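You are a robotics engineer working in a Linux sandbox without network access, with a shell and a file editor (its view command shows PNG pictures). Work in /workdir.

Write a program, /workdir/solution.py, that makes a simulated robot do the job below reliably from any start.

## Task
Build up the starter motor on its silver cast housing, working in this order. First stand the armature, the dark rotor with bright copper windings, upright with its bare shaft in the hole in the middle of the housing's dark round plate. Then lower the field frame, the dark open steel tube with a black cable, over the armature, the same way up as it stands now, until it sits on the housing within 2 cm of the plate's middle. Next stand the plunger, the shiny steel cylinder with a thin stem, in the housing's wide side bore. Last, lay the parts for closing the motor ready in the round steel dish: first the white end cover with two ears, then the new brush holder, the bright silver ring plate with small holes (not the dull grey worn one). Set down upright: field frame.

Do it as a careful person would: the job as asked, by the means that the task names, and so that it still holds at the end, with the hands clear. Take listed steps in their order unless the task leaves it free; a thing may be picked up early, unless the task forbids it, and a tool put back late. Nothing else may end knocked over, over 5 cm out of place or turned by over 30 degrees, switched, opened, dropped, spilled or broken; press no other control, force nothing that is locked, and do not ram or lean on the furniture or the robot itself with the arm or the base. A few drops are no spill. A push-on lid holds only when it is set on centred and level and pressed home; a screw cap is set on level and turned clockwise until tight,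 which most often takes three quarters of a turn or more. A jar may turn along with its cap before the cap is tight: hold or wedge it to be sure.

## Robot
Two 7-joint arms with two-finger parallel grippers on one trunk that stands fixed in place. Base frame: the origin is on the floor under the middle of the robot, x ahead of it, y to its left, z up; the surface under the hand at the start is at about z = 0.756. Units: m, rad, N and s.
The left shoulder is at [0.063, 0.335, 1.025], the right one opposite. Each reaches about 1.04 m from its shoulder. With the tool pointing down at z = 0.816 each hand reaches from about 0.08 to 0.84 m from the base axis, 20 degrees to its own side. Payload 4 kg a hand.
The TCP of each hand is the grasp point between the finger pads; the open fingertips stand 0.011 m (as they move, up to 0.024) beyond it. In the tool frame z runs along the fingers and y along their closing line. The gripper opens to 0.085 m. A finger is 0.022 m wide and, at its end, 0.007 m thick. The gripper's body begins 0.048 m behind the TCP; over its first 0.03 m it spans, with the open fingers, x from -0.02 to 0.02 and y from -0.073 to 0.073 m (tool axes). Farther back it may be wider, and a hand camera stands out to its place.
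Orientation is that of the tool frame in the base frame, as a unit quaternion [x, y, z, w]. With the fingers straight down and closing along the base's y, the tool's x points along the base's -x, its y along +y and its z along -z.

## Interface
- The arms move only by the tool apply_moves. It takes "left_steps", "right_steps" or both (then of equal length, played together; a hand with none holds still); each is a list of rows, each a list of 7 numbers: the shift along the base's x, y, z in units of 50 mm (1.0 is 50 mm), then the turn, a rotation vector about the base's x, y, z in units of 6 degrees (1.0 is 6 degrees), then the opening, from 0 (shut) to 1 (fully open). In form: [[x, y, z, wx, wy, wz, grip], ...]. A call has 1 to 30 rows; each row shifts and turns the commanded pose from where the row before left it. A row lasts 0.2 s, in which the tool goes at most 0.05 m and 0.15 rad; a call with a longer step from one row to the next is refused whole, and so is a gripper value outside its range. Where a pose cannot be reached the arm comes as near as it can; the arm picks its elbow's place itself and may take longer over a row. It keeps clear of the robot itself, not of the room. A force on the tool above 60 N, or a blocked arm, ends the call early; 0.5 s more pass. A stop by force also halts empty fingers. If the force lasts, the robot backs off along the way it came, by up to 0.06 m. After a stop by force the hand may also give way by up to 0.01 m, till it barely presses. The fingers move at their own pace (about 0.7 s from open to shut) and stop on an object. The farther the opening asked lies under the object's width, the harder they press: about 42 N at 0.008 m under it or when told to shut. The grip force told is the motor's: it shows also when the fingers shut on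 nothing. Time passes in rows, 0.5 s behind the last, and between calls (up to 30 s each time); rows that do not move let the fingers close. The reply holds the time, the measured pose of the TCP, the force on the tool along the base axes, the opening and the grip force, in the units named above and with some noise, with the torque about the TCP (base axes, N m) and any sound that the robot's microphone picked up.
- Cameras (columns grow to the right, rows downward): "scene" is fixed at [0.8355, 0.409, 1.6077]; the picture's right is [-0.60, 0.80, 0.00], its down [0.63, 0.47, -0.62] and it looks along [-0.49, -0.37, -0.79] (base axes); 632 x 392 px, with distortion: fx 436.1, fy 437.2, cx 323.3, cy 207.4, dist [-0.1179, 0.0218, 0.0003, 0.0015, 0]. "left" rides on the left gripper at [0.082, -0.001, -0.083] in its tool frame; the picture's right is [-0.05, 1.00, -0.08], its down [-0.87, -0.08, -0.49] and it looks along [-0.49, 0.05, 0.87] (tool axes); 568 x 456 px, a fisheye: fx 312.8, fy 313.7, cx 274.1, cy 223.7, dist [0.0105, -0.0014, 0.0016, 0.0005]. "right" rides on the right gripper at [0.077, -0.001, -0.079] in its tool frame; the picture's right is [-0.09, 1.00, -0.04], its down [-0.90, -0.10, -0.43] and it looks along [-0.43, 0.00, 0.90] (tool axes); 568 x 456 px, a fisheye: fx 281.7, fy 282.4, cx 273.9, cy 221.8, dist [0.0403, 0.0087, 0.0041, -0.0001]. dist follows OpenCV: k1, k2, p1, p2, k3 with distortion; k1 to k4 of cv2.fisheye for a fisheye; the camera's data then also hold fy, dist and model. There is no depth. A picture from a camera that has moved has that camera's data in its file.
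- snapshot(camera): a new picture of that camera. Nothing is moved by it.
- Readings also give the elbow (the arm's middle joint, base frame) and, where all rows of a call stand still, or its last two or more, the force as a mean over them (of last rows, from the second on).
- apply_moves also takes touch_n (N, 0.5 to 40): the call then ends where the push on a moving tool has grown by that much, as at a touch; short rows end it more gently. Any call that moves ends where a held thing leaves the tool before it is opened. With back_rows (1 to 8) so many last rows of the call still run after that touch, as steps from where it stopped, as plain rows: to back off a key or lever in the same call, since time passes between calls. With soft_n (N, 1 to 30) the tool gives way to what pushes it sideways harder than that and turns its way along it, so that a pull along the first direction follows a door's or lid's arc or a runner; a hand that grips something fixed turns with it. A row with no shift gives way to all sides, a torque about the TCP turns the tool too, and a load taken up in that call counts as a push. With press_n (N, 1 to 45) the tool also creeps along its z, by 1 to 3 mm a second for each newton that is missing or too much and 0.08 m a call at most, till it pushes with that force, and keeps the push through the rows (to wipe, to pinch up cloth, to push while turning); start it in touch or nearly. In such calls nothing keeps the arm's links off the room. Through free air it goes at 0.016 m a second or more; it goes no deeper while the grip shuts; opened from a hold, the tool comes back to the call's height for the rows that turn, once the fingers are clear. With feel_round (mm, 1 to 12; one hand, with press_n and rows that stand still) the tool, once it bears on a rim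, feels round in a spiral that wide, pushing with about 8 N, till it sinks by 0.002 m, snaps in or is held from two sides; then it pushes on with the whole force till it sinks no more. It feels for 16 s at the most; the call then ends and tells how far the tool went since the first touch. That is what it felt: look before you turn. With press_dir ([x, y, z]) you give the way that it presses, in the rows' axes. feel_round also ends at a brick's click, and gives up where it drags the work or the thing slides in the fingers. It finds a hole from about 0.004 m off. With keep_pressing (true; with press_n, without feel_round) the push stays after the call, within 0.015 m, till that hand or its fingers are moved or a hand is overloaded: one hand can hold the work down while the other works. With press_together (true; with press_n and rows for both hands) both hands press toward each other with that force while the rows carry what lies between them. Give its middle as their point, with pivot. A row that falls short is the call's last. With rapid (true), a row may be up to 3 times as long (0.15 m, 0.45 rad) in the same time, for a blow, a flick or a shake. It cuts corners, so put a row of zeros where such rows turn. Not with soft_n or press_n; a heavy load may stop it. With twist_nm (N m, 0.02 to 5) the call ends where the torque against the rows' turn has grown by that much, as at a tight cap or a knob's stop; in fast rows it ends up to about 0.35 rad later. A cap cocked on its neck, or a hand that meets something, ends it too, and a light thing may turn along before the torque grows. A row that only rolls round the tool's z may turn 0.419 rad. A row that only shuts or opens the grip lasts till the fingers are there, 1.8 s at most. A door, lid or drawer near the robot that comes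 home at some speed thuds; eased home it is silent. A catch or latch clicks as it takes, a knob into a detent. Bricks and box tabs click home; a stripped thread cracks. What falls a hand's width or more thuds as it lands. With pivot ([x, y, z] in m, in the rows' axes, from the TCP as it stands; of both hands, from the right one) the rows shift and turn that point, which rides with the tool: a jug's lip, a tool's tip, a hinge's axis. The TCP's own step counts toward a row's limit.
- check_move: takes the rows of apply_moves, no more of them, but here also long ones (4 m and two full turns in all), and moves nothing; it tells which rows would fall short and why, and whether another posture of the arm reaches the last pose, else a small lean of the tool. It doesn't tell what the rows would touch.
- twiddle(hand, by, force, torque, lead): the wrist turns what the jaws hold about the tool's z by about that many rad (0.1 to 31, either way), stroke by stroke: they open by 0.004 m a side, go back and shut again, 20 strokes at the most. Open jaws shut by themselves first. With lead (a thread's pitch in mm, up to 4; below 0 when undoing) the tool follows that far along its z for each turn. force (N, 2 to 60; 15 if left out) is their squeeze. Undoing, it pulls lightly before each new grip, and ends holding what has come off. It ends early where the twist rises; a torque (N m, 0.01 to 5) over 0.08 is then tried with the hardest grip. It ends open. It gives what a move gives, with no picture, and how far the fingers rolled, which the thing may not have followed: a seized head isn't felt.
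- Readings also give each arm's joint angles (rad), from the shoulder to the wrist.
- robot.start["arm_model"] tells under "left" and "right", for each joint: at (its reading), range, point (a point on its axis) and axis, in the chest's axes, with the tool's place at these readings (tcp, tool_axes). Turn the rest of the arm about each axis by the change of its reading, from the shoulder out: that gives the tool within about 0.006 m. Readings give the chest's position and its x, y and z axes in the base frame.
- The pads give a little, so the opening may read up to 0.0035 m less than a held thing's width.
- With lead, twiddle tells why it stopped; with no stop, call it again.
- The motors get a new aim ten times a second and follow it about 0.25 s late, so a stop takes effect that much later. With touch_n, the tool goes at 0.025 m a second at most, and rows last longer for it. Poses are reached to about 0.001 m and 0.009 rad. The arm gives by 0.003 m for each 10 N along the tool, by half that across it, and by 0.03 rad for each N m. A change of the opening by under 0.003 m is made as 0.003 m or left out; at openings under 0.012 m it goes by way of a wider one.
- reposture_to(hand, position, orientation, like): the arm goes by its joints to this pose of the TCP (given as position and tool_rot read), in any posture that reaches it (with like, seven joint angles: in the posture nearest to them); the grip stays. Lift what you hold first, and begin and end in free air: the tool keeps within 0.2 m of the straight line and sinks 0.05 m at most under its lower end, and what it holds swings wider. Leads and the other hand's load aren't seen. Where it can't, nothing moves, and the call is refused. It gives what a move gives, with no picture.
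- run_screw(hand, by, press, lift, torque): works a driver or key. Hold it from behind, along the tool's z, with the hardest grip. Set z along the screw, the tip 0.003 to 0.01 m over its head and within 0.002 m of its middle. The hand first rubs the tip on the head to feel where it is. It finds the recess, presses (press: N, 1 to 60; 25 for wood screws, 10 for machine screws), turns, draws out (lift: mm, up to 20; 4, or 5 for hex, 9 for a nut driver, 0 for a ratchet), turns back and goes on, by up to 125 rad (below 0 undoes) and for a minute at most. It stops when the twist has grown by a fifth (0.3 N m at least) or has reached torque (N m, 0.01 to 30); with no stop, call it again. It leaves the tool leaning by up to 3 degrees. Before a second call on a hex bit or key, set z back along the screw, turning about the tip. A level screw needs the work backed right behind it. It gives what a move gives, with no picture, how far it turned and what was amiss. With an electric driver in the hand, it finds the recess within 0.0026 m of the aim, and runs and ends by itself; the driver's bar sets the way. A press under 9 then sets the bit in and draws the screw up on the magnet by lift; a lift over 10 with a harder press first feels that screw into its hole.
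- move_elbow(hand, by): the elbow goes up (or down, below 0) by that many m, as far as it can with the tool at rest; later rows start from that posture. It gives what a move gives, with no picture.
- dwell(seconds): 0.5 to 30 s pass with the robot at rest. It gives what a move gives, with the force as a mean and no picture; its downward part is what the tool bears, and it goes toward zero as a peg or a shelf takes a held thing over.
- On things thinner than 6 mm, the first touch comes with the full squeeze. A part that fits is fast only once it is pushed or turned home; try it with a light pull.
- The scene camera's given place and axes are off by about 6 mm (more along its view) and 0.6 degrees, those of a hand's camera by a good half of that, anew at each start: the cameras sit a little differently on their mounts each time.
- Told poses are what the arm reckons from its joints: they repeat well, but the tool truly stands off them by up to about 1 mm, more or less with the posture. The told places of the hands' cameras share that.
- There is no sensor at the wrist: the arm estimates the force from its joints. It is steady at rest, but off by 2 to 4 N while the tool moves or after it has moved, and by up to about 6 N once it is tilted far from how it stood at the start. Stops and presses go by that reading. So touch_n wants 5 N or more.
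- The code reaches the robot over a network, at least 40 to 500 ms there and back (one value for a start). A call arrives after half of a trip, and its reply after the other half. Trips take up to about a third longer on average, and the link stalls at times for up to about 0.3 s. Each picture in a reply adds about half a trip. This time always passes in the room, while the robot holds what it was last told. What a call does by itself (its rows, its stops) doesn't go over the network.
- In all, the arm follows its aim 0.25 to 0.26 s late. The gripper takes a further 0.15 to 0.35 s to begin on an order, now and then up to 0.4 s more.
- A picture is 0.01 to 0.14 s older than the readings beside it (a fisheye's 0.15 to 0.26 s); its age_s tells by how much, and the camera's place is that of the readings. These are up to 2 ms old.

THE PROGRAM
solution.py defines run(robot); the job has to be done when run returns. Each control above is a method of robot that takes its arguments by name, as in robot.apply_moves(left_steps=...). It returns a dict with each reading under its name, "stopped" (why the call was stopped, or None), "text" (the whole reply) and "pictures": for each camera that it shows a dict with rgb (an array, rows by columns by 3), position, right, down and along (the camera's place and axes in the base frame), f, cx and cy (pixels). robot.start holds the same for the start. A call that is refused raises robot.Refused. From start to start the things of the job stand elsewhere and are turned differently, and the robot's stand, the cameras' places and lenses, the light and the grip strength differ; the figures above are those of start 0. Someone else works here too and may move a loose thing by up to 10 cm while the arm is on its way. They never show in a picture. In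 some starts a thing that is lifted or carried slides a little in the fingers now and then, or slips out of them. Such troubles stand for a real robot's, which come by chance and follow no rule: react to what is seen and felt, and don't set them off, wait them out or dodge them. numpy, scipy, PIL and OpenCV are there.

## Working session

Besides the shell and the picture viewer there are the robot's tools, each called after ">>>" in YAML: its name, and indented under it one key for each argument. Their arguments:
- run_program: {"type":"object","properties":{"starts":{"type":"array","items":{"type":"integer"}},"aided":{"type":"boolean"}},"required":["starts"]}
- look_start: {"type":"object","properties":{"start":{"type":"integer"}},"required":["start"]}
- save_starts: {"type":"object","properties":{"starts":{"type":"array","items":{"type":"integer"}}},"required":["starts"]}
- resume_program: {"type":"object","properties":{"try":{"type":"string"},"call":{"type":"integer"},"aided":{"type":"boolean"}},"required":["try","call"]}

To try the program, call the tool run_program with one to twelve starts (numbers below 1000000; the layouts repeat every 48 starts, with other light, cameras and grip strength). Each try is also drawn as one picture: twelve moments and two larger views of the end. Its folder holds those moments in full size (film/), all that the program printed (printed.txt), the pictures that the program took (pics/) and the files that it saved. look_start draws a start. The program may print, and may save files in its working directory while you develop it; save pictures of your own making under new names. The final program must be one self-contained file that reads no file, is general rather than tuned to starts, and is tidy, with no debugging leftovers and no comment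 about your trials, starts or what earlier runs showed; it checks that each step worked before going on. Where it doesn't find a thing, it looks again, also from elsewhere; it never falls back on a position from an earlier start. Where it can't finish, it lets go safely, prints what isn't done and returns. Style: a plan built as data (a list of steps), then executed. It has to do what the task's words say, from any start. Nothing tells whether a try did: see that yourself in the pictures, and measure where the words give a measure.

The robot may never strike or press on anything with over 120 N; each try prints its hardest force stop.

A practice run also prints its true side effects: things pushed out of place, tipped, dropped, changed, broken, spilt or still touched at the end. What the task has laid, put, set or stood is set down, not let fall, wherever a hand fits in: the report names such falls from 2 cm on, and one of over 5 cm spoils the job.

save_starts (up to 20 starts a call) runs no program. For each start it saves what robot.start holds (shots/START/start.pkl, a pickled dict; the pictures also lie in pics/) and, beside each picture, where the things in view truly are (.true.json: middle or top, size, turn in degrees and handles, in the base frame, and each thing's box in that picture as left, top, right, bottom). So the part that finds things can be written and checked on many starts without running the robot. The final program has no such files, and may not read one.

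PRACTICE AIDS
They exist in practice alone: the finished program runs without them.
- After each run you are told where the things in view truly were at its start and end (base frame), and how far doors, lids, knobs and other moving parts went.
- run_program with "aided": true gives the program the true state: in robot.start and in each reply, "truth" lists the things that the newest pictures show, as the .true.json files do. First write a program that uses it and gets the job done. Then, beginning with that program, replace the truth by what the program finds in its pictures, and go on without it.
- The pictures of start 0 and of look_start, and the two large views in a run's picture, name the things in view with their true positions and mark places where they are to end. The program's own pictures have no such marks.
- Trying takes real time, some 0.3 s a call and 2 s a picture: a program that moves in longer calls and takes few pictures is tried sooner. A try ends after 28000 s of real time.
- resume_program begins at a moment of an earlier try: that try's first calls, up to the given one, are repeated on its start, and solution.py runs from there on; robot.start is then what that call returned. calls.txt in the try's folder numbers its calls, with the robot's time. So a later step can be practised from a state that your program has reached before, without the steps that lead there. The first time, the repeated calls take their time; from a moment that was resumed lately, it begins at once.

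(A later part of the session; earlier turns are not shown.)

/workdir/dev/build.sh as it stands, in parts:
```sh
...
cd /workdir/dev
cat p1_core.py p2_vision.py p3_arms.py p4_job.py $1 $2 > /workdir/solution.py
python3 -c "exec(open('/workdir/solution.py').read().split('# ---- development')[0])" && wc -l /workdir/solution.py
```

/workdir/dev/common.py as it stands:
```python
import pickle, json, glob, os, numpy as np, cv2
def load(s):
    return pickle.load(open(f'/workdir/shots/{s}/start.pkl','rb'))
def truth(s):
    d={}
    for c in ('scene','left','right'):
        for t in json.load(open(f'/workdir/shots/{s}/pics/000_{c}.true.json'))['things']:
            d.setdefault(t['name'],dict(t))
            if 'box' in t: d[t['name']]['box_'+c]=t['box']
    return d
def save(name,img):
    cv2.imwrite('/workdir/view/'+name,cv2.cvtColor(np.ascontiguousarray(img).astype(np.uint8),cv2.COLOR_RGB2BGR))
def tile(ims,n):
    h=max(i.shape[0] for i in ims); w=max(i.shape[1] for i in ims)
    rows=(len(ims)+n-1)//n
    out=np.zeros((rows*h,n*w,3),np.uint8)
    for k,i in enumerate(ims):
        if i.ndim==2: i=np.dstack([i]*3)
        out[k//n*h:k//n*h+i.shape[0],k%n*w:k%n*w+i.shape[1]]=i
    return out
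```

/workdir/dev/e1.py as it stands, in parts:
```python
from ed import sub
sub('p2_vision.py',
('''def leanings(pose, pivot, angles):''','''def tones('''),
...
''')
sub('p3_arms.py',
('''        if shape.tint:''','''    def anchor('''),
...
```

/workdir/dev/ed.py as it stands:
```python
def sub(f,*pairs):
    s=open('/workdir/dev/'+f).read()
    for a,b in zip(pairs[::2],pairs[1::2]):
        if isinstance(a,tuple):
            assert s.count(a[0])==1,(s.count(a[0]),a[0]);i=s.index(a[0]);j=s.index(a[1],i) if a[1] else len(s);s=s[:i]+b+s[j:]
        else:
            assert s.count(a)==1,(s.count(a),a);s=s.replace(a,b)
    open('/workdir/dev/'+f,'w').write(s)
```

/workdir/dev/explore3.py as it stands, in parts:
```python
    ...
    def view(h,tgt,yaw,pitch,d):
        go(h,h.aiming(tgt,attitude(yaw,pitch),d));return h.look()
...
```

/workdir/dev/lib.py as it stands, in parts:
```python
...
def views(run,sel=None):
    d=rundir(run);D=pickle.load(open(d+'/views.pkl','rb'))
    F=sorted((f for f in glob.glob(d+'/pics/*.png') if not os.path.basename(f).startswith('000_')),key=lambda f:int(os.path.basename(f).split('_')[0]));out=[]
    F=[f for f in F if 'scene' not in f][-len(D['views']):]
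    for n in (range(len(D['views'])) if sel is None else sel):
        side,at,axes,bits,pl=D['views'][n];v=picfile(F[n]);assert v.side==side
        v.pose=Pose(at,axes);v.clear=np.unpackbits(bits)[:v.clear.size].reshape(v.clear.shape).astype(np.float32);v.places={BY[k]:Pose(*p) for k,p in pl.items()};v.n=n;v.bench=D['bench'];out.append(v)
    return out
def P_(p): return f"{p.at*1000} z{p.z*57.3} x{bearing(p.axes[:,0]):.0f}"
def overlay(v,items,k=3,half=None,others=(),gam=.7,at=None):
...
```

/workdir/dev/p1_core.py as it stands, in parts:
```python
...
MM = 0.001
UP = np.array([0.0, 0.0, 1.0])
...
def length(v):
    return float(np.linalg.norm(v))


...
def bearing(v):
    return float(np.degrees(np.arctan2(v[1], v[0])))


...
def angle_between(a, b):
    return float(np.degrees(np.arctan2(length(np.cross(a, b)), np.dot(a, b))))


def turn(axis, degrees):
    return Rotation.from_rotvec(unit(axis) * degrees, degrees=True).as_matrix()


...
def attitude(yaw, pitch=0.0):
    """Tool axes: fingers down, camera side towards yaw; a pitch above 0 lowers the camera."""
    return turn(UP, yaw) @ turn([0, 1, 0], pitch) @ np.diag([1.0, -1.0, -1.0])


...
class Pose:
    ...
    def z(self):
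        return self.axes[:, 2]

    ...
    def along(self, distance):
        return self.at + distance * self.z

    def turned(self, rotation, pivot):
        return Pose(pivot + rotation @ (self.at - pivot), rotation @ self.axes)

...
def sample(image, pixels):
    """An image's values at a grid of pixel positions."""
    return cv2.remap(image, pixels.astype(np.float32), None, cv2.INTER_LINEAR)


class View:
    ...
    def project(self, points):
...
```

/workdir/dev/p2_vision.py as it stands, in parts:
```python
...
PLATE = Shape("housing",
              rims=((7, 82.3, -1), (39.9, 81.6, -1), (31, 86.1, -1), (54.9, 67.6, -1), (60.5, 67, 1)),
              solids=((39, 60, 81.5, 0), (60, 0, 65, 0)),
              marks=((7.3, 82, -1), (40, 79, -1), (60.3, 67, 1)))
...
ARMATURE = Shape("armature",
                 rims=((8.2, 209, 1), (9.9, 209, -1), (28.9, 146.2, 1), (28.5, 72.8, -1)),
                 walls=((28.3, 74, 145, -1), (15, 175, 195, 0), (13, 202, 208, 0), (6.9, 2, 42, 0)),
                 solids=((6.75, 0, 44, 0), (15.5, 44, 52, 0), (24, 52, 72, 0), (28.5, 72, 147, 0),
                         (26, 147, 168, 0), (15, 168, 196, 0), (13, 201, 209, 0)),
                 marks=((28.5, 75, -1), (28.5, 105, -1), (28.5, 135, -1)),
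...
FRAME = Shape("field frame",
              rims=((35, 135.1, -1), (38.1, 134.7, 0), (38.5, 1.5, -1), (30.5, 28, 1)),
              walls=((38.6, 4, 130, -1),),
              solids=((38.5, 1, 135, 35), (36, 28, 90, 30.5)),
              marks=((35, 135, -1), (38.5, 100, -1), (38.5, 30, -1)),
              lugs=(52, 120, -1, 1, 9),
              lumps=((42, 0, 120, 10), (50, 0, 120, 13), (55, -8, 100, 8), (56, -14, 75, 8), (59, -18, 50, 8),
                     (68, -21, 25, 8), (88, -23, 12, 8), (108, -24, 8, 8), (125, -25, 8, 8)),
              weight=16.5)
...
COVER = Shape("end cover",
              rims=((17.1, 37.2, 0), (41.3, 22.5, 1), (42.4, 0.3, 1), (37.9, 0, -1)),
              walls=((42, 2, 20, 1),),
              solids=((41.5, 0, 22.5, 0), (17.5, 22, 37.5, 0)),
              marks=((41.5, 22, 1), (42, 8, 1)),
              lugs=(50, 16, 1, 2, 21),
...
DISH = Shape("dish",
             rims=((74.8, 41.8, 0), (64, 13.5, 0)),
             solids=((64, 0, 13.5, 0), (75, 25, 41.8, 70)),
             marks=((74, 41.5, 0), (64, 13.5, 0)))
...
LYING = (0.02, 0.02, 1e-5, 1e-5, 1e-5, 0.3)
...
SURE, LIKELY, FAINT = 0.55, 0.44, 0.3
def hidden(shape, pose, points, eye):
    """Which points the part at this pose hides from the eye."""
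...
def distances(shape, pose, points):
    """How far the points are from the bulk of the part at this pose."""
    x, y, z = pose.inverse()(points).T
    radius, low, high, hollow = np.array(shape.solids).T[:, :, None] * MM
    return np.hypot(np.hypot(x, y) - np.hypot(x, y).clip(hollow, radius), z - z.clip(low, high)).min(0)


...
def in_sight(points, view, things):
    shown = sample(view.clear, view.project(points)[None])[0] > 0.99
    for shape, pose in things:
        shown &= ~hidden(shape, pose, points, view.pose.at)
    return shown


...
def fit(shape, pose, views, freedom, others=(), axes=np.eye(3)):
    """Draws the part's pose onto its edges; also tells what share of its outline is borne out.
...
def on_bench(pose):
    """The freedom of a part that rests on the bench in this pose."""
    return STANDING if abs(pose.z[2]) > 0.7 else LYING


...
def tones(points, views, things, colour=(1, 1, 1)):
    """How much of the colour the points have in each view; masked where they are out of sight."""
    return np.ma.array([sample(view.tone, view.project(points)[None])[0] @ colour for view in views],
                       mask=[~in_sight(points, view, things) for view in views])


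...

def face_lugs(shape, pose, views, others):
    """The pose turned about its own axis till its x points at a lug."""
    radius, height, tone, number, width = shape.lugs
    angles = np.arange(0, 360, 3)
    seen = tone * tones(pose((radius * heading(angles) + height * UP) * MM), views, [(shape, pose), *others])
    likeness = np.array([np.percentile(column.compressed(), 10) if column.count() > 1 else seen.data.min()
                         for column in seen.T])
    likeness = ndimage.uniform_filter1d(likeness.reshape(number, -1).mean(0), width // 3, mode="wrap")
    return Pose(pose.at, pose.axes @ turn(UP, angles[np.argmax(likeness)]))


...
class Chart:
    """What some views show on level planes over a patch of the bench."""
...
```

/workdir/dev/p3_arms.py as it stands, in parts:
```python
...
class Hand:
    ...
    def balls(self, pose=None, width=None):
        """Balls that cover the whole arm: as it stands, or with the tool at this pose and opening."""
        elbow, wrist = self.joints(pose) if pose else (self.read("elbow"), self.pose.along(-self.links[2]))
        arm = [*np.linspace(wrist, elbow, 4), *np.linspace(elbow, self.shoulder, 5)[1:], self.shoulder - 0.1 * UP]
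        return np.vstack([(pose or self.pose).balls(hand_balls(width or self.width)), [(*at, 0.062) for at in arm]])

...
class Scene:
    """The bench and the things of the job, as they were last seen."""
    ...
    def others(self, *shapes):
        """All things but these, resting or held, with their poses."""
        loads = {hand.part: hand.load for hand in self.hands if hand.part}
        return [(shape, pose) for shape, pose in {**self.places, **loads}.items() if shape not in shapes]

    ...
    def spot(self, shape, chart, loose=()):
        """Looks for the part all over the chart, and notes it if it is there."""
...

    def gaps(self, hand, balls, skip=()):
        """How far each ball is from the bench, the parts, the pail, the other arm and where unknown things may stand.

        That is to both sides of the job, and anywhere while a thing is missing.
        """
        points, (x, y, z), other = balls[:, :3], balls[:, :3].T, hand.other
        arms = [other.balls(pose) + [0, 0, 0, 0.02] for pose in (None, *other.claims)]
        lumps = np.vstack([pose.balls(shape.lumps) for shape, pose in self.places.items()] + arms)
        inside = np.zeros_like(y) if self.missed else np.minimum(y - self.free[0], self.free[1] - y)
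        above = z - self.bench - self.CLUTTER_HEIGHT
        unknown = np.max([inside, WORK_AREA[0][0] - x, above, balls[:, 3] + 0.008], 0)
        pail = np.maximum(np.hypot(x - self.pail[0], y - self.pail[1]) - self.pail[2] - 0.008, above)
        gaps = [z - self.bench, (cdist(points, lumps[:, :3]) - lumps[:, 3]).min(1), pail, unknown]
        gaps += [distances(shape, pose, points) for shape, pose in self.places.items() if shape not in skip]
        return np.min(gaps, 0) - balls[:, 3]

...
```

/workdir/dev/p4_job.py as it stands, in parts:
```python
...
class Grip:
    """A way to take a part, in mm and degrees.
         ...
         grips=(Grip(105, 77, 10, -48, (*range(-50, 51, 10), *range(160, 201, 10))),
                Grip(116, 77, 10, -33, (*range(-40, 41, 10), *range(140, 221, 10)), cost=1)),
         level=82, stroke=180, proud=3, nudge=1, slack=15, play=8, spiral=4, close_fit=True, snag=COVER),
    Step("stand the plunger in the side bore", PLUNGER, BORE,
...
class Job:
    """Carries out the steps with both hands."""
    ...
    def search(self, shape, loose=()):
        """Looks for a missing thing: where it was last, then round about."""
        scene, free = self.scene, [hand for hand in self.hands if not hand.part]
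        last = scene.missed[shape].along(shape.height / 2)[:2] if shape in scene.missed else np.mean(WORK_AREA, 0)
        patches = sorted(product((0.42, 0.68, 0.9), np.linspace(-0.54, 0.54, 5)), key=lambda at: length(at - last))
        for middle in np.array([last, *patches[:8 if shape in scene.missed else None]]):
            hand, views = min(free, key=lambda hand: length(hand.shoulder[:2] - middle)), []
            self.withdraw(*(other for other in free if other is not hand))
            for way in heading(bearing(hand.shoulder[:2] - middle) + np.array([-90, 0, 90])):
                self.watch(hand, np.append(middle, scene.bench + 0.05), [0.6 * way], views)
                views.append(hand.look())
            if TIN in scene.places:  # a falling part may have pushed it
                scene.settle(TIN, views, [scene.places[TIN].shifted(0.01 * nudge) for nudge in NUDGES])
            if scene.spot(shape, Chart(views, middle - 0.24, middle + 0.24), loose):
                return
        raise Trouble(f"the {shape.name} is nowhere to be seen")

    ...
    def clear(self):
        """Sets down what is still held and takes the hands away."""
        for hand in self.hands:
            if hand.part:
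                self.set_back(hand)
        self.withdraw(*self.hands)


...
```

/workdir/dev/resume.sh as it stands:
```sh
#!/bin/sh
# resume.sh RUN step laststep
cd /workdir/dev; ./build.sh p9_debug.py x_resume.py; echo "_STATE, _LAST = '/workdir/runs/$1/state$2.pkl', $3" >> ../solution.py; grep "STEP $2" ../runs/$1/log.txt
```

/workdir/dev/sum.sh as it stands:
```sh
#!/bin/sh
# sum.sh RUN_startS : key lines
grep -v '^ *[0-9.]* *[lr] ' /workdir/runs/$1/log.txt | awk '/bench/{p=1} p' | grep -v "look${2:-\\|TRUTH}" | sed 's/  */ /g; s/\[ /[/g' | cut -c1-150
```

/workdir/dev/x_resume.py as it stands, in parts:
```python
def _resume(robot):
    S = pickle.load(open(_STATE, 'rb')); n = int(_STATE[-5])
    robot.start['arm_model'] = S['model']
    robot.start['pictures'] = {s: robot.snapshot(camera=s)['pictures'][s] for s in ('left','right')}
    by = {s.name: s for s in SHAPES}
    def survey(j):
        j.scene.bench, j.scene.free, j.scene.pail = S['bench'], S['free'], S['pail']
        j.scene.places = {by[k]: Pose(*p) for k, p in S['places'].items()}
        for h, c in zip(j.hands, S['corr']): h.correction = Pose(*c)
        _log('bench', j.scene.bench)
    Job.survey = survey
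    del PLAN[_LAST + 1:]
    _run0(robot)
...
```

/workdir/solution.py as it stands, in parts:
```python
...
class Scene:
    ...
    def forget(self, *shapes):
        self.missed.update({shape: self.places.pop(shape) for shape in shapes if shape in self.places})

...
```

View /workdir/runs/052_start288/film.png

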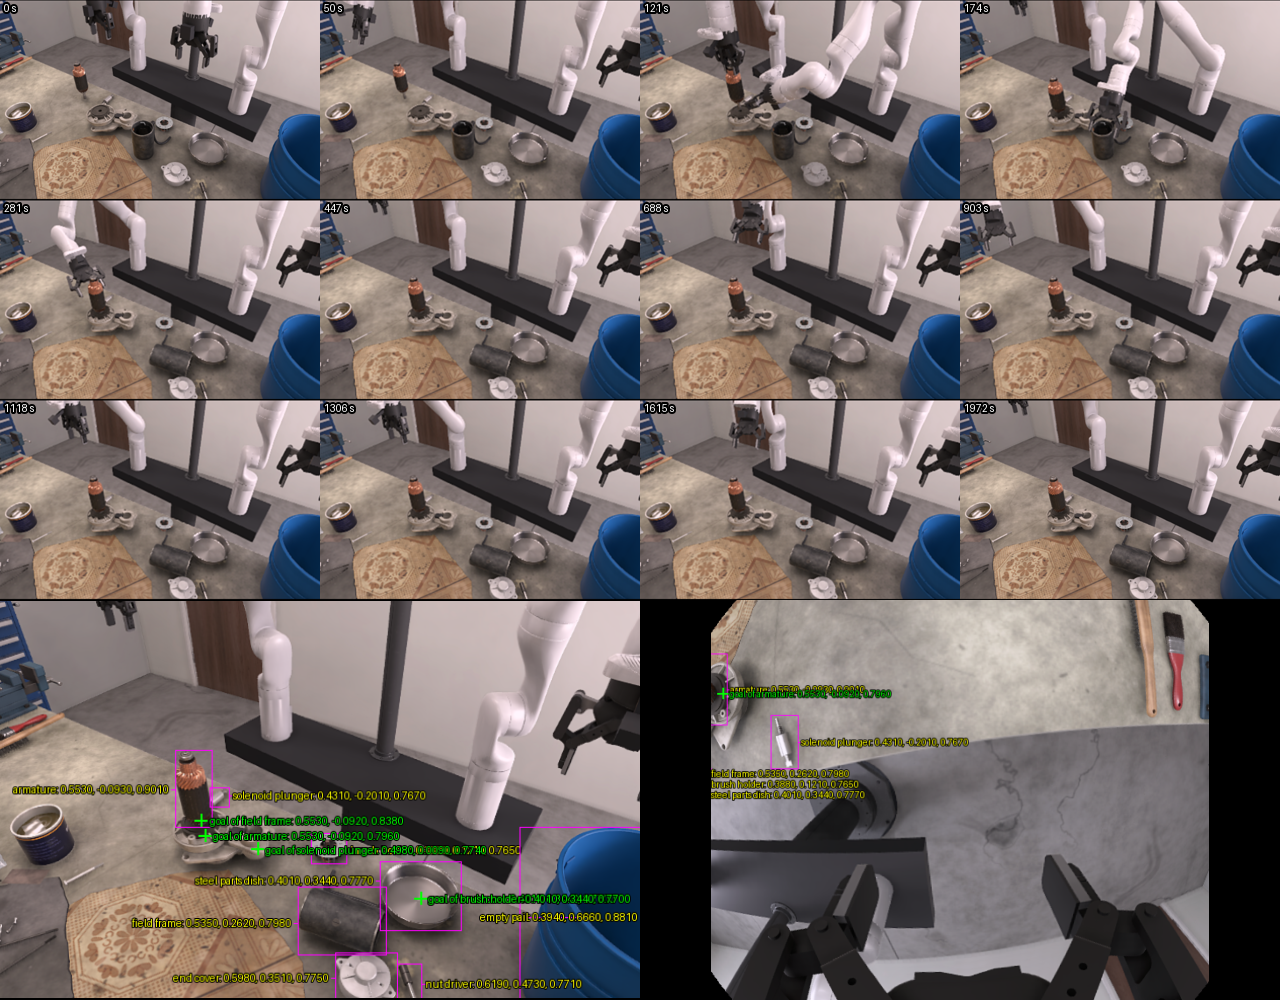

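```bash
cd /workdir/dev; for p in armature "field frame" plunger "end cover" "brush holder"; do echo "$p: $(grep -l "^[a-z ]*$p[a-z' ]*: .*\(slipped\|left the tool\|did not come\)" ../runs/0[2-5]*/printed.txt | sed 's/.*_start//; s/\/.*//' | sort -nu | tr '\n' ' ')"; done; ls -d ../runs/0[2-5]* | sed 's/.*_start//' | sort -nu | wc -l
cat > t36.py <<'EOF'
from lib import *
V=views('052_start288',[19,20,21,22,23,24])
ims=[]
for v in V:
    ims.append(overlay(v,[],k=2,half=110,at=np.array([.535,.262,.795]) if v.n>19 else np.array([.545,.143,.83]),gam=.55))
save('a.png',tile(ims,3))
EOF
python3 t36.py
```

```text
armature: 3 21 42 103 120 129 142 246 288 
field frame: 288 
plunger: 
end cover: 8 102 128 129 135 136 137 143 201 291 
brush holder: 5 102 103 128 129 137 143 
69
```

View /workdir/view/a.png

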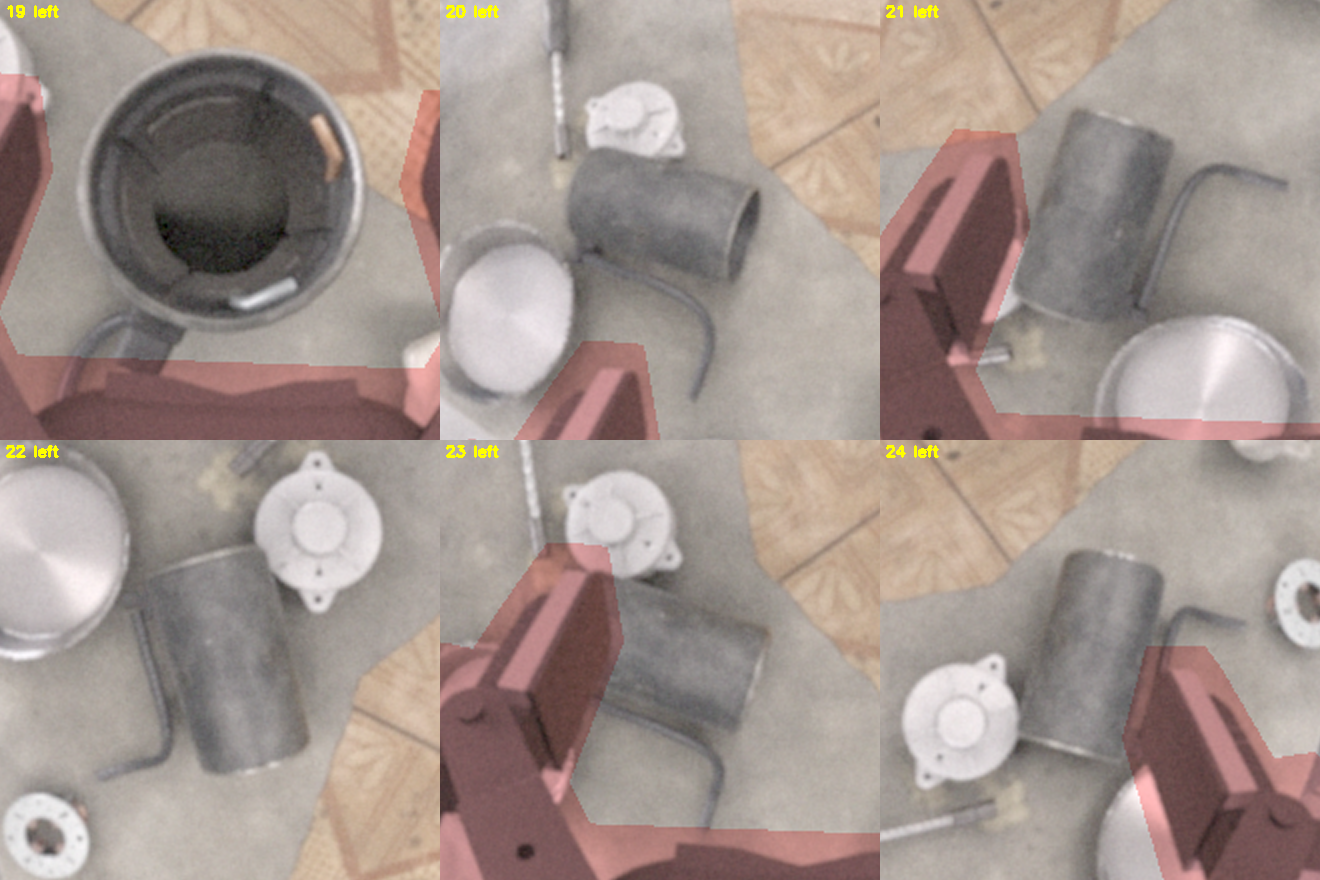

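```bash
cd /workdir/dev; cat > /tmp/e.py <<'EOF'
from ed import sub
sub('p2_vision.py', '''              lugs=(52, 120, -1, 1, 9),
''', '''              flank=(38.5, 3, 133, -1),
              lugs=(52, 120, -1, 1, 9),
''',
'''def face_lugs(shape, pose, views, others):
    """The pose turned about its own axis till its x points at a lug."""
''', '''def face_cable(shape, pose, views, others):
    """The lying pose, turned end for end or about its own axis till its lumps lie on the black cable."""
    poses = [pose @ end @ Pose(0 * UP, turn(UP, spin))
             for end in (Pose(0 * UP), Pose(shape.height * UP, attitude(0))) for spin in range(0, 360, 6)]
    spread = 5 * MM * np.vstack([np.eye(3), -np.eye(3), 0 * UP])
    points = np.array([turned.balls(shape.lumps)[:, None, :3] + spread for turned in poses])
    seen = tones(points.reshape(-1, 3), views, [(shape, pose), *others])
    seen = seen.filled(np.ma.median(seen)).reshape(len(views), *points.shape[:3])
    return poses[np.argmin(np.median(seen.min(3), 0).mean(1))]


def face_lugs(shape, pose, views, others):
    """The pose turned about its own axis till its x points at a lug."""
    if shape.flank and on_bench(pose) is LYING:
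        return face_cable(shape, pose, views, others)
''')
sub('p3_arms.py', '''    def gaps(self, hand, balls, skip=()):''', '''    def spot_pushed(self, fallen, chart):
        """Looks anew for the things next to a fallen part that are no longer where they were noted."""
        for shape, pose in self.others(fallen, *self.seats):
            gap = distances(fallen, self.places[fallen], [pose.along(shape.height / 2)])[0] - shape.radius
            if gap < 0.02 and fit(shape, pose, chart.views, on_bench(pose), self.others(shape))[1] < FAINT:
                self.spot(shape, chart)

    def gaps(self, hand, balls, skip=()):''')
sub('p4_job.py', '''            if scene.spot(shape, Chart(views, middle - 0.24, middle + 0.24), loose):
                return
''', '''            chart = Chart(views, middle - 0.24, middle + 0.24)
            if scene.spot(shape, chart, loose):
                scene.spot_pushed(shape, chart)
                return
''')
EOF
PYTHONPATH=. python3 /tmp/e.py; cat > t37.py <<'EOF'
from lib import *
import itertools
V=views('052_start288',range(20,75))
tgt=np.array([.535,.262,.795])
sc=Scene([]);sc.bench=V[0].bench;sc.places=dict(V[0].places)
ch=Chart(V[:3],np.array([.553,.145])-.24,np.array([.553,.145])+.24)
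t=time.time();print(sc.spot(FRAME,ch,[Pose(np.array([.553,-.092,.838]))]),time.time()-t);P=sc.places[FRAME];print(P_(P),P.axes[:,0]*100,fit(FRAME,P,V[:3],LYING,sc.others(FRAME))[1])
sc.spot_pushed(FRAME,ch);print(P_(sc.places[COVER]),P_(sc.places[DISH]))
W=[v for v in V if in_sight(tgt[None],v,[])[0] and length(v.pose.at-tgt)<.5]
U=[]
for v in W:
    if all(length(v.pose.at-u.pose.at)>.02 for u in U): U.append(v)
print([(v.n,round(fit(FRAME,P,[v],LYING,sc.others(FRAME))[1],2)) for v in U])
for k in (1,2,3):
    R=[face_cable(FRAME,P,list(c),[(s,p) for s,p in V[0].places.items()]) for c in itertools.combinations(U,k)]
    print(k,len(R),'wrong end',sum(r.z@P.z<0 for r in R),'spin',np.percentile([angle_between(r.axes[:,0],P.axes[:,0]) for r in R],[50,90,100]))
ims=[]
for v in U[:6]:
    im=overlay(v,[(FRAME,P)],k=2,gam=.55)
    for p in v.project(P.balls(FRAME.lumps)[:,:3]): cv2.circle(im,tuple(np.round(p*2).astype(int).tolist()),3,(255,0,255),1)
    c=np.round(v.project(tgt)*2).astype(int);im=np.pad(im,((200,200),(200,200),(0,0)));ims.append(im[c[1]:c[1]+400,c[0]:c[0]+400])
save('a.png',tile(ims,3))
EOF
python3 t37.py
```

```text
True 3.4154093265533447
[559.8 194.9 794.6] z[-14.7  55.4   0. ] x-165 [-91.9 -24.5 -30.9] 0.6163804763394173
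[597.1 350.9 756.1] z[ 0.  -0.  57.3] x93 [407.6 339.2 756.1] z[ 0.  -0.  57.3] x0
[(20, 0.62), (21, 0.67), (22, 0.65), (23, 0.44), (24, 0.75), (25, 0.64), (26, 0.62), (27, 0.6), (28, 0.72), (30, 0.77), (32, 0.71), (40, 0.65)]
1 12 wrong end 4 spin [ 33.   83.4 108. ]
2 66 wrong end 12 spin [ 12.  84. 108.]
3 220 wrong end 30 spin [  6.  78. 108.]
```

View /workdir/view/a.png

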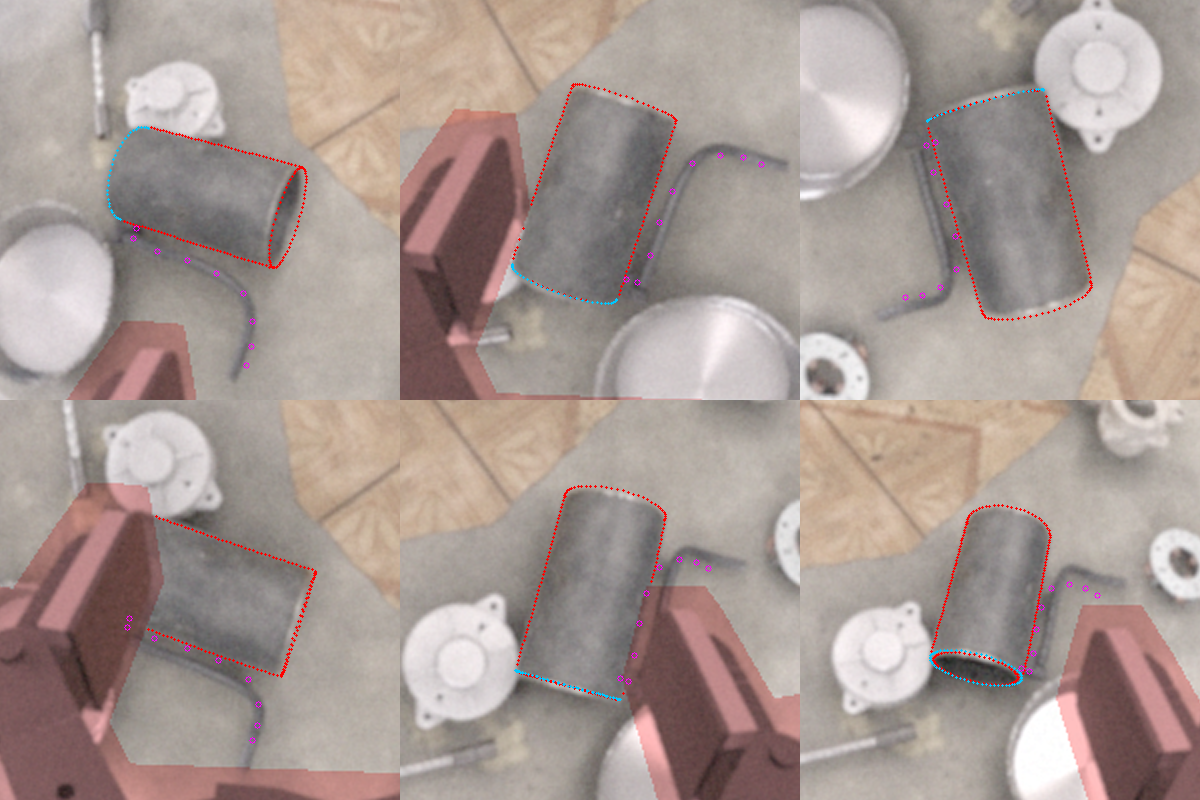

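```bash
cd /workdir/dev; cat > t38.py <<'EOF'
from lib import *
V=views('052_start288',[20,21,22,23,24,25,26,27,28,30,32,40])
P=Pose(np.array([.5598,.1949,.7946]),turn(UP,104.9)@turn([0,1,0],90))
P=fit(FRAME,P,V,LYING)[0];print(P_(P),P.axes*100)
def carve(V,P,zs,rng):
    B=[cv2.morphologyEx(v.tone.mean(2),cv2.MORPH_BLACKHAT,cv2.getStructuringElement(cv2.MORPH_ELLIPSE,(15,15))) for v in V]
    g=np.stack(np.mgrid[-150:151:2,-150:151:2,-10:140:2],-1).reshape(-1,3);g=g[np.hypot(g[:,0],g[:,1])>48]
    pts=P(g*MM);k=pts[:,2]>V[0].bench;g,pts=g[k],pts[k]
    S=[]
    for v,b in zip(V,B):
        px=v.project(pts).round().astype(int);ok=(px>=0).all(1)&(px<b.shape[::-1]).all(1);px[~ok]=0
        ok&=(v.clear[px[:,1],px[:,0]]>0)&~hidden(FRAME,P,pts,v.pose.at)
        S.append(np.ma.array(np.minimum(b[px[:,1],px[:,0]],.25),mask=~ok))
    S=np.ma.array(S);s=(S.sum(0)/(S.count(0)+1.5)).filled(0)
    r=np.hypot(g[:,0],g[:,1])
    for z in zs:
        k=(g[:,2]==z)&(r<90);i=np.argmax(s[k]);print('z',z,g[k][i],round(r[k][i]),round(bearing(g[k][i])),round(s[k][i],2))
    for R in range(80,160,10):
        k=(abs(r-R)<2)&(g[:,2]<40);i=np.argmax(s[k]);print('r',R,g[k][i],round(bearing(g[k][i])),round(s[k][i],2))
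carve(V,P,range(120,10,-10),0)
W=views('052_start288',range(15));print('standing')
carve(W[:14],W[14].places[FRAME],range(120,10,-10),0)
EOF
python3 t38.py
```

```text
[559.  198.8 794.6] z[-14.9  55.3   0. ] x105 [[  -0.   -96.6  -26. ]
 [   0.   -26.    96.6]
 [-100.     0.     0. ]]
z 120 [  6 -66 120] 66 -85 0.17
z 110 [ -6  48 110] 48 97 0.18
z 100 [ 22 -44 100] 49 -63 0.19
z 90 [ 22 -66  90] 70 -72 0.19
z 80 [-12  48  80] 49 104 0.12
z 70 [-14  46  70] 48 107 0.14
z 60 [ 4 50 60] 50 85 0.12
z 50 [ 8 50 50] 51 81 0.13
z 40 [ 4 50 40] 50 85 0.15
z 30 [30 58 30] 65 63 0.15
z 20 [16 62 20] 64 76 0.17
r 80 [24 76  4] 72 0.22
r 90 [32 82  4] 69 0.22
r 100 [ 38 -94 -10] -68 0.22
r 110 [ 36 102   2] 71 0.22
r 120 [ 32 114   2] 74 0.22
r 130 [ 32 124   2] 76 0.2
r 140 [-30 138  26] 102 0.12
r 150 [ 20 150 -10] 82 0.17
standing
z 120 [ 56   2 120] 56 2 0.21
z 110 [ 52   2 110] 52 2 0.2
z 100 [ 50  -2 100] 50 -2 0.19
z 90 [52 -2 90] 52 -2 0.19
z 80 [52 -8 80] 53 -9 0.19
z 70 [54 -8 70] 55 -8 0.19
z 60 [50 -2 60] 50 -2 0.18
z 50 [52 -4 50] 52 -4 0.18
z 40 [56 -6 40] 56 -6 0.2
z 30 [54 -8 30] 55 -8 0.21
z 20 [ 56 -10  20] 57 -10 0.21
r 80 [ 76 -26   0] -19 0.21
r 90 [ 84 -28   2] -18 0.22
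r 100 [ 94 -32   0] -19 0.22
r 110 [104 -32   0] -17 0.22
r 120 [114 -32   0] -16 0.22
r 130 [124 -32   2] -14 0.21
r 140 [-132   42    2] 162 0.19
r 150 [148  32  18] 12 0.21
```

```bash
cd /workdir/dev; cat > t39.py <<'EOF'
from lib import *
import itertools
U=views('052_start288',[20,21,22,23,24,25,26,27,28,30,32,40])
P=Pose(np.array([.5598,.1949,.7946]),turn(UP,104.9)@turn([0,1,0],90))
P=fit(FRAME,P,U,LYING)[0]
O=list(U[0].places.items())
spins=np.arange(0,360,6)
def table(P,view,k,d,cap):
    poses=[P@e@Pose(0*UP,turn(UP,s)) for e in (Pose(0*UP),Pose(FRAME.height*UP,attitude(0))) for s in spins]
    pts=np.vstack([p.balls(FRAME.lumps)[:,:3] for p in poses])
    lines=cv2.dilate(cv2.morphologyEx(view.tone.mean(2),cv2.MORPH_BLACKHAT,np.ones((k,k))),np.ones((d,d)))
    s=np.minimum(sample(lines,view.project(pts)[None])[0],cap)*in_sight(pts,view,[(FRAME,P),*O])
    return s.reshape(len(poses),-1)
for k,d,cap in [(11,5,.3),(11,7,.3),(11,9,.3),(15,7,.3),(11,7,.2),(11,7,.5),(9,7,.3)]:
  out=[]
  for sh in (0,.004,-.004):
    T=np.array([table(P@Pose(sh*UP),v,k,d,cap) for v in U])
    S=[T[list(c)].sum(0).mean(1) for c in itertools.combinations(range(len(U)),3)]
    R=np.array([np.argmax(s) for s in S])
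    out.append((int((R>=60).sum()),np.percentile(spins[R%60],[0,10,50,90,100]).astype(int).tolist(),round(min(s[:60].max()/s[60:].max() for s in S),2)))
  print(k,d,cap,*out)
EOF
python3 t39.py | sed 's/np.float32//g; s/np.float64//g'
```

```text
11 5 0.3 (20, [66, 72, 84, 150, 222], (0.63)) (44, [60, 66, 78, 150, 270], (0.72)) (19, [72, 78, 84, 90, 216], (0.68))
11 7 0.3 (28, [66, 78, 84, 150, 228], (0.68)) (39, [60, 71, 78, 156, 258], (0.72)) (24, [72, 78, 84, 156, 222], (0.73))
11 9 0.3 (33, [60, 72, 84, 150, 270], (0.7)) (38, [54, 72, 84, 156, 258], (0.74)) (29, [66, 78, 84, 156, 228], (0.76))
15 7 0.3 (37, [72, 77, 84, 150, 234], (0.69)) (45, [54, 72, 78, 150, 258], (0.75)) (30, [72, 78, 78, 156, 216], (0.74))
11 7 0.2 (41, [66, 78, 84, 156, 270], (0.68)) (45, [60, 72, 84, 156, 270], (0.77)) (43, [72, 78, 84, 156, 240], (0.73))
11 7 0.5 (27, [66, 72, 84, 150, 228], (0.66)) (38, [60, 66, 78, 156, 258], (0.67)) (21, [66, 72, 84, 84, 156], (0.69))
9 7 0.3 (22, [66, 78, 84, 150, 270], (0.69)) (35, [60, 66, 78, 150, 270], (0.74)) (19, [72, 78, 84, 93, 222], (0.73))
```

```bash
cd /workdir/dev; sed -i 's/s=np.minimum(sample(lines,view.project(pts)\[None\])\[0\],cap)\*/s=(np.minimum(sample(lines,view.project(pts)[None])[0],cap)-OFF*cap)*/; s/^for k,d,cap in .*/for k,d,cap,OFF in [(11,5,.3,.5),(11,7,.3,.5),(11,7,.2,.5),(11,7,.2,.7),(11,7,.15,.7),(11,9,.2,.7),(11,5,.2,.7),(11,7,.2,.9),(11,7,.3,.7),(15,7,.2,.7)]:/; s/print(k,d,cap,/print(k,d,cap,OFF,/' t39.py
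cat >> t39.py <<'EOF'
ims=[]
for v in U:
    l=cv2.morphologyEx(v.tone.mean(2),cv2.MORPH_BLACKHAT,np.ones((11,11)))*v.clear
    im=np.dstack([np.clip(l*600,0,255).astype(np.uint8)]*3);c=np.round(v.project(P.along(.06))).astype(int);im=np.pad(im,((100,100),(100,100),(0,0)));ims.append(cv2.resize(im[c[1]:c[1]+200,c[0]:c[0]+200],None,fx=1.5,fy=1.5))
save('a.png',tile(ims,4))
EOF
python3 t39.py | sed 's/np.float32//g; s/np.float64//g'
```

```text
11 5 0.3 0.5 (0, [66, 72, 78, 84, 84], (1.4)) (31, [0, 60, 66, 132, 348], (0.0)) (0, [72, 78, 84, 84, 90], (2.01))
11 7 0.3 0.5 (0, [66, 72, 84, 84, 84], (1.13)) (7, [54, 60, 72, 90, 348], (0.73)) (0, [72, 72, 78, 84, 90], (1.41))
11 7 0.2 0.5 (10, [66, 72, 84, 84, 156], (0.6)) (8, [54, 66, 78, 90, 234], (0.61)) (13, [72, 72, 78, 90, 156], (0.61))
11 7 0.2 0.7 (2, [66, 72, 78, 84, 264], (0.97)) (3, [54, 60, 78, 84, 348], (0.85)) (1, [72, 72, 78, 84, 150], (0.99))
11 7 0.15 0.7 (12, [60, 72, 84, 84, 156], (0.54)) (3, [54, 72, 78, 84, 234], (0.66)) (8, [66, 72, 78, 84, 156], (0.61))
11 9 0.2 0.7 (7, [60, 72, 78, 84, 150], (0.57)) (5, [54, 72, 84, 84, 234], (0.7)) (9, [66, 77, 78, 84, 156], (0.59))
11 5 0.2 0.7 (0, [66, 72, 84, 84, 84], (1.07)) (57, [0, 36, 66, 306, 348], (-3.07)) (0, [72, 78, 78, 84, 90], (1.94))
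11 7 0.2 0.9 (83, [0, 12, 78, 84, 354], (-inf)) (139, [0, 0, 36, 348, 354], (-inf)) (13, [6, 72, 78, 84, 90], (-inf))
11 7 0.3 0.7 (14, [0, 66, 78, 84, 354], (-0.54)) (88, [0, 30, 60, 348, 354], (-3.71)) (3, [36, 72, 78, 84, 90], (0.76))
15 7 0.2 0.7 (9, [72, 72, 78, 78, 150], (0.54)) (4, [54, 72, 78, 84, 216], (0.82)) (7, [66, 72, 78, 90, 156], (0.61))/workdir/dev/t39.py:20: RuntimeWarning: divide by zero encountered in scalar divide
  out.append((int((R>=60).sum()),np.percentile(spins[R%60],[0,10,50,90,100]).astype(int).tolist(),round(min(s[:60].max()/s[60:].max() for s in S),2)))
```

View /workdir/view/a.png

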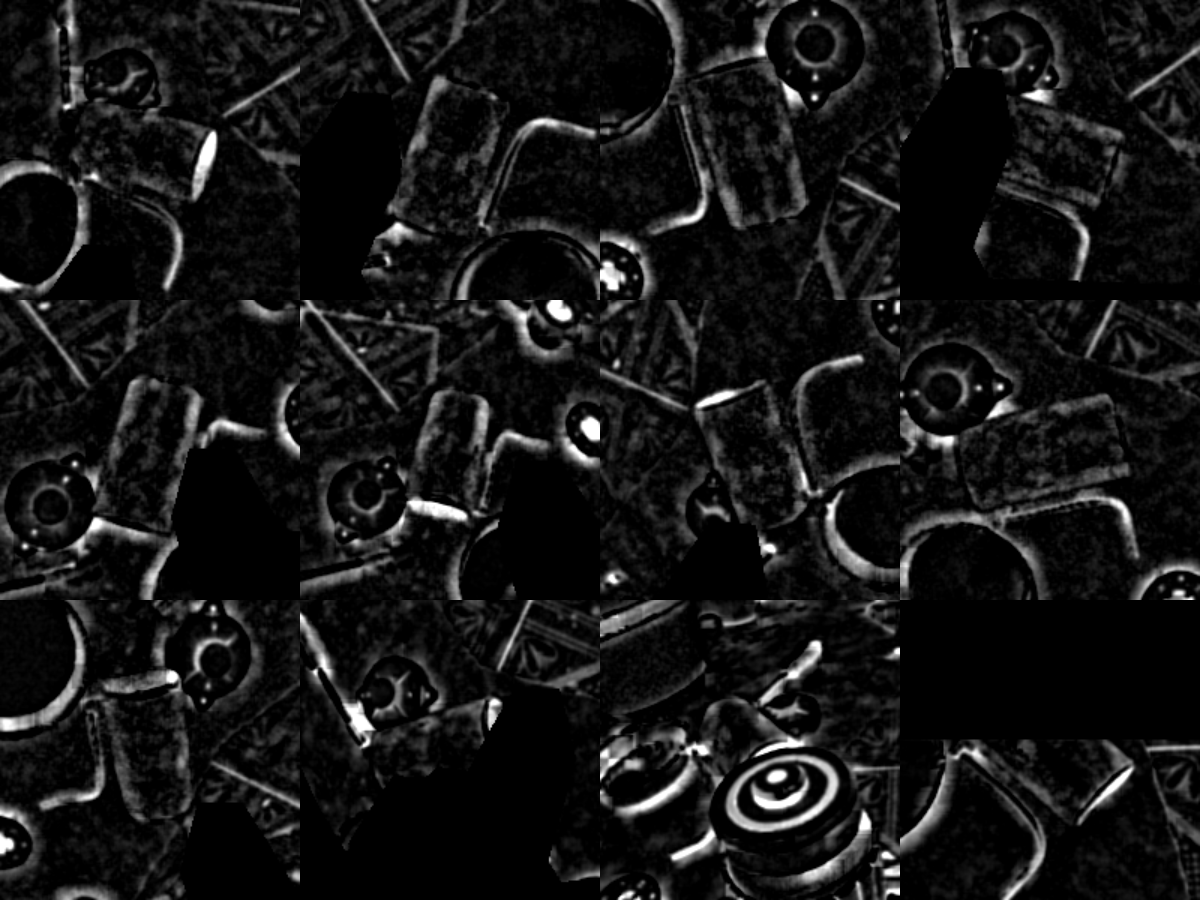

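```bash
cd /workdir/dev; cat > /tmp/e.py <<'EOF'
from ed import sub
sub('p2_vision.py', ('def face_cable(', 'def face_lugs('), '''def face_cable(shape, pose, views, others):
    """The lying pose, turned end for end and about its own axis till its lumps lie on a thin dark line."""
    poses = [pose @ end @ Pose(0 * UP, turn(UP, spin))
             for end in (Pose(0 * UP), Pose(shape.height * UP, attitude(0))) for spin in range(0, 360, 6)]
    points, likeness = np.vstack([turned.balls(shape.lumps)[:, :3] for turned in poses]), 0
    for view in views:
        lines = ndimage.maximum_filter(ndimage.black_tophat(view.tone.mean(2), 11), 7).clip(0, 0.3) - 0.15
        likeness += sample(lines, view.project(points)[None])[0] * in_sight(points, view, [(shape, pose), *others])
    return poses[np.argmax(likeness.reshape(len(poses), -1).sum(1))]


''',
'(68, -21, 25, 8), (88, -23, 12, 8), (108, -24, 8, 8), (125, -25, 8, 8)', '(68, -21, 23, 8), (88, -23, 9, 8), (108, -24, 5, 8), (125, -25, 5, 8)')
sub('p4_job.py', '''*range(140, 221, 10)), cost=1)),
''', '''*range(140, 221, 10)), cost=1),
                Grip(76, 77, 12, -75, cost=6), Grip(76, 77, 12, -90, cost=7)),
''')
EOF
PYTHONPATH=. python3 /tmp/e.py; python3 t37.py; grep -n "" ../runs/052_start288/calls.txt | sed -n 80,90p; ./resume.sh 052_start288 1 4;  cat >> ../solution.py <<'EOF'
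_find = Job.find
def _f(j, st):
    if not hasattr(j, 'once'):
        j.once = 1; j.scene.forget(FRAME); j.scene.seats[ARMATURE] = PLATE; j.let_go = 0.93
    _find(j, st)
Job.find = _f
EOF
sed -i 's/    del PLAN\[_LAST + 1:\]/    del PLAN[_LAST + 1:]; del PLAN[:n]/' ../solution.py
```

```text
True 3.293630838394165
[559.8 194.9 794.6] z[-14.7  55.4   0. ] x-165 [-94.5 -25.2 -20.8] 0.6145340516733878
[597.1 350.9 756.1] z[ 0.  -0.  57.3] x93 [407.6 339.2 756.1] z[ 0.  -0.  57.3] x0
[(20, 0.62), (21, 0.68), (22, 0.66), (23, 0.45), (24, 0.75), (25, 0.63), (26, 0.61), (27, 0.63), (28, 0.72), (30, 0.77), (32, 0.7), (40, 0.65)]
1 12 wrong end 2 spin [  3.  114.6 156. ]
2 66 wrong end 1 spin [  0.   6. 132.]
3 220 wrong end 0 spin [6. 6. 6.]
80:80 174.2 s apply_moves
81:81 175.4 s apply_moves
82:82 176.9 s apply_moves
83:83 178.7 s apply_moves
84:84 181.4 s apply_moves
85:85 181.7 s check_move
86:86 183.3 s apply_moves
87:87 185.1 s apply_moves
88:88 187.0 s apply_moves
89:89 189.4 s apply_moves
90:90 189.8 s check_move
1614 /workdir/solution.py
 153.3 STEP 1 field frame call 70
```

>>> resume_program:
  try: "052_start288"
  call: 89
  aided: true

```text
start 288: the program ran to its end; ended at 612 s after 208 calls; force stops 0; side effects: field frame was dropped, not set down; field frame was let fall 6 cm into its place; picture: runs/053_start288/film.png
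truly, at the start (base frame, m): armature middle [0.485, -0.312, 0.861], turned -4.0 degrees; housing bearing bore top [0.553, -0.092, 0.796], turned -84.0 degrees; field frame middle [0.545, 0.143, 0.823], turned -160.0 degrees; field frame seat top [0.553, -0.092, 0.838], turned -84.0 degrees; solenoid plunger middle [0.431, -0.201, 0.767], turned -83.0 degrees; plunger bore top [0.498, 0.009, 0.774], turned -84.0 degrees; end cover middle [0.563, 0.299, 0.775], turned 100.0 degrees; screw dish top [0.408, 0.341, 0.77], turned -44.0 degrees; brush holder middle [0.388, 0.121, 0.765], turned -43.0 degrees; field lead middle [0.484, 0.164, 0.797]; drive housing middle [0.53, -0.048, 0.799], turned -84.0 degrees; number two carbon brush middle [0.402, 0.136, 0.764], slid to -0.0 (shut 0.0, open 0.007); number three carbon brush middle [0.373, 0.135, 0.764], slid to -0.0 (shut 0.0, open 0.007); steel parts dish middle [0.408, 0.341, 0.777], turned -44.0 degrees; number four carbon brush middle [0.374, 0.106, 0.764], slid to -0.0 (shut 0.0, open 0.007); shift lever middle [0.503, 0.0, 0.791], turned to -0.0 degrees (shut 0.0, open 25.0)
truly, at the end (base frame, m): armature middle [0.559, -0.093, 0.901], turned -3.0 degrees; housing bearing bore top [0.559, -0.093, 0.796], turned -87.0 degrees; field frame middle [0.566, -0.089, 0.905], turned 20.0 degrees; field frame seat top [0.559, -0.093, 0.838], turned -87.0 degrees; solenoid plunger middle [0.51, 0.012, 0.825], turned -64.0 degrees; plunger bore top [0.51, 0.012, 0.774], turned -87.0 degrees; end cover middle [0.393, 0.362, 0.789], turned -170.0 degrees; screw dish top [0.401, 0.344, 0.77], turned -43.0 degrees; brush holder middle [0.415, 0.321, 0.799], turned -76.0 degrees; empty pail handle middle [0.317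, 0.691, 0.912], turned to -0.0 degrees (shut 0.0, open 236.0); empty pail middle [0.394, 0.666, 0.881], turned 162.0 degrees; number three carbon brush middle [0.411, 0.338, 0.809], slid to -0.0 (shut 0.0, open 0.007); number two carbon brush middle [0.435, 0.328, 0.795], slid to -0.0 (shut 0.0, open 0.007); number four carbon brush middle [0.395, 0.314, 0.8], slid to -0.0 (shut 0.0, open 0.007); steel parts dish middle [0.401, 0.344, 0.777], turned -43.0 degrees; number one carbon brush middle [0.419, 0.304, 0.786], slid to -0.0 (shut 0.0, open 0.007)
truly, parts that move: number two carbon brush slides from 0 (shut) to 7 (open) mm: -0 at the start, -0 to -0 on the way, -0 at the end; number three carbon brush slides from 0 (shut) to 7 (open) mm: -0 at the start, -0 to -0 on the way, -0 at the end; number four carbon brush slides from 0 (shut) to 7 (open) mm: -0 at the start, -0 to -0 on the way, -0 at the end; shift lever turns from 0 (shut) to 25 (open) degrees: -0 at the start, -0 to -0 on the way, -0 at the end; empty pail handle turns from 0 (shut) to 236 (open) degrees: -0 at the start, -0 to -0 on the way, -0 at the end; number one carbon brush slides from 0 (shut) to 7 (open) mm: -0 at the start, -0 to -0 on the way, -0 at the end
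done: lower the field frame over the armature
stand the plunger in the side bore: the side bore is not where it was
done: stand the plunger in the side bore
lay the end cover in the dish: the end cover has slipped from the fingers
lay the end cover in the dish: the dish is not where it was
done: lay the end cover in the dish
done: lay the new brush holder in the dish
```

```bash
cd /workdir/dev; ./sum.sh 053_start288 " " | sed '/STEP 1/q' | head -70
```

```text
 189.4 bench 0.7560698224970754
 189.4 STEP 0 field frame call 2
 189.4 SEARCH field frame
 201.6 settle grease tin False [0.53, 0.53, 0.52, 0.52, 0.52, 0.52] 0.2s
 201.6 settle field frame False [0.57, 0.54, 0.54, 0.45, 0.42, 0.41] 3.5s
 201.6 TRUTH field frame [0.535, 0.262, 0.798] -165.0 90 [0.742, 0.853]
 219.7 settle grease tin False [0.49, 0.49, 0.49, 0.49, 0.48, 0.48] 0.2s
 219.7 settle field frame [558.6 198.6 794.6] z[-15. 55.3 -0. ] x-165 [0.64, 0.6, 0.58, 0.58, 0.56, 0.52] 3.4s
 219.7 TRUTH field frame [0.535, 0.262, 0.798] -165.0 90 [0.742, 0.853]
 219.7 settle end cover [597.1 350.1 756.1] z[0. 0. 57.3] x93 [0.84, 0.38, 0.36, 0.33, 0.27, 0.26] 0.4s
 219.7 TRUTH end cover [0.598, 0.351, 0.775] 92.0 0 [0.756, 0.794]
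 233.9 GRIP field frame left 76 -75 285 [538.6 272.4 796.4] z[1.1 -15.1 -55.3] x106 0.3s
 233.9 confirm field frame [0.64] [0.2 -0.7 0. ]
 233.9 TRUTH field frame [0.535, 0.262, 0.798] -165.0 90 [0.742, 0.853]
 264.6 confirm housing [0.84] [1.6 -1.6 0. ]
 264.6 TRUTH field frame seat [0.553, -0.092, 0.838] -84.0
 264.6 hold [-73.9 4.4 22.4] z[55.3 -0.2 -15. ] x-86 -> [-72.8 0.9 24.5] z[55.2 -0.2 -15.3] x-86 [0.66, 0.6, 0.51, 0.51, 0.49, 0.47]
 264.6 TRUTH field frame [0.562, -0.086, 1.112] 44.0 0 [1.044, 1.179]
 277.9 hold [-72.8 0.9 24.5] z[55.2 -0.2 -15.3] x-86 -> [-73.1 -1. 28.3] z[55. -0.2 -15.9] x-86 [0.66, 0.56, 0.54, 0.53, 0.52, 0.51]
 277.9 TRUTH field frame [0.562, -0.089, 1.001] 43.0 0 [0.933, 1.068]
 299.5 settle field frame [550.1 -100.3 841.4] z[4.5 6.4 56.8] x15 [0.49, 0.48, 0.48, 0.47, 0.47, 0.45] 0.5s
 299.5 TRUTH field frame [0.558, -0.088, 0.941] 42.0 6 [0.868, 1.014]
 299.5 ERROR field frame 0.98
 299.5 ERROR field frame 0.98
 299.5 fall -5
 299.5 STEP 1 plunger call 53
```

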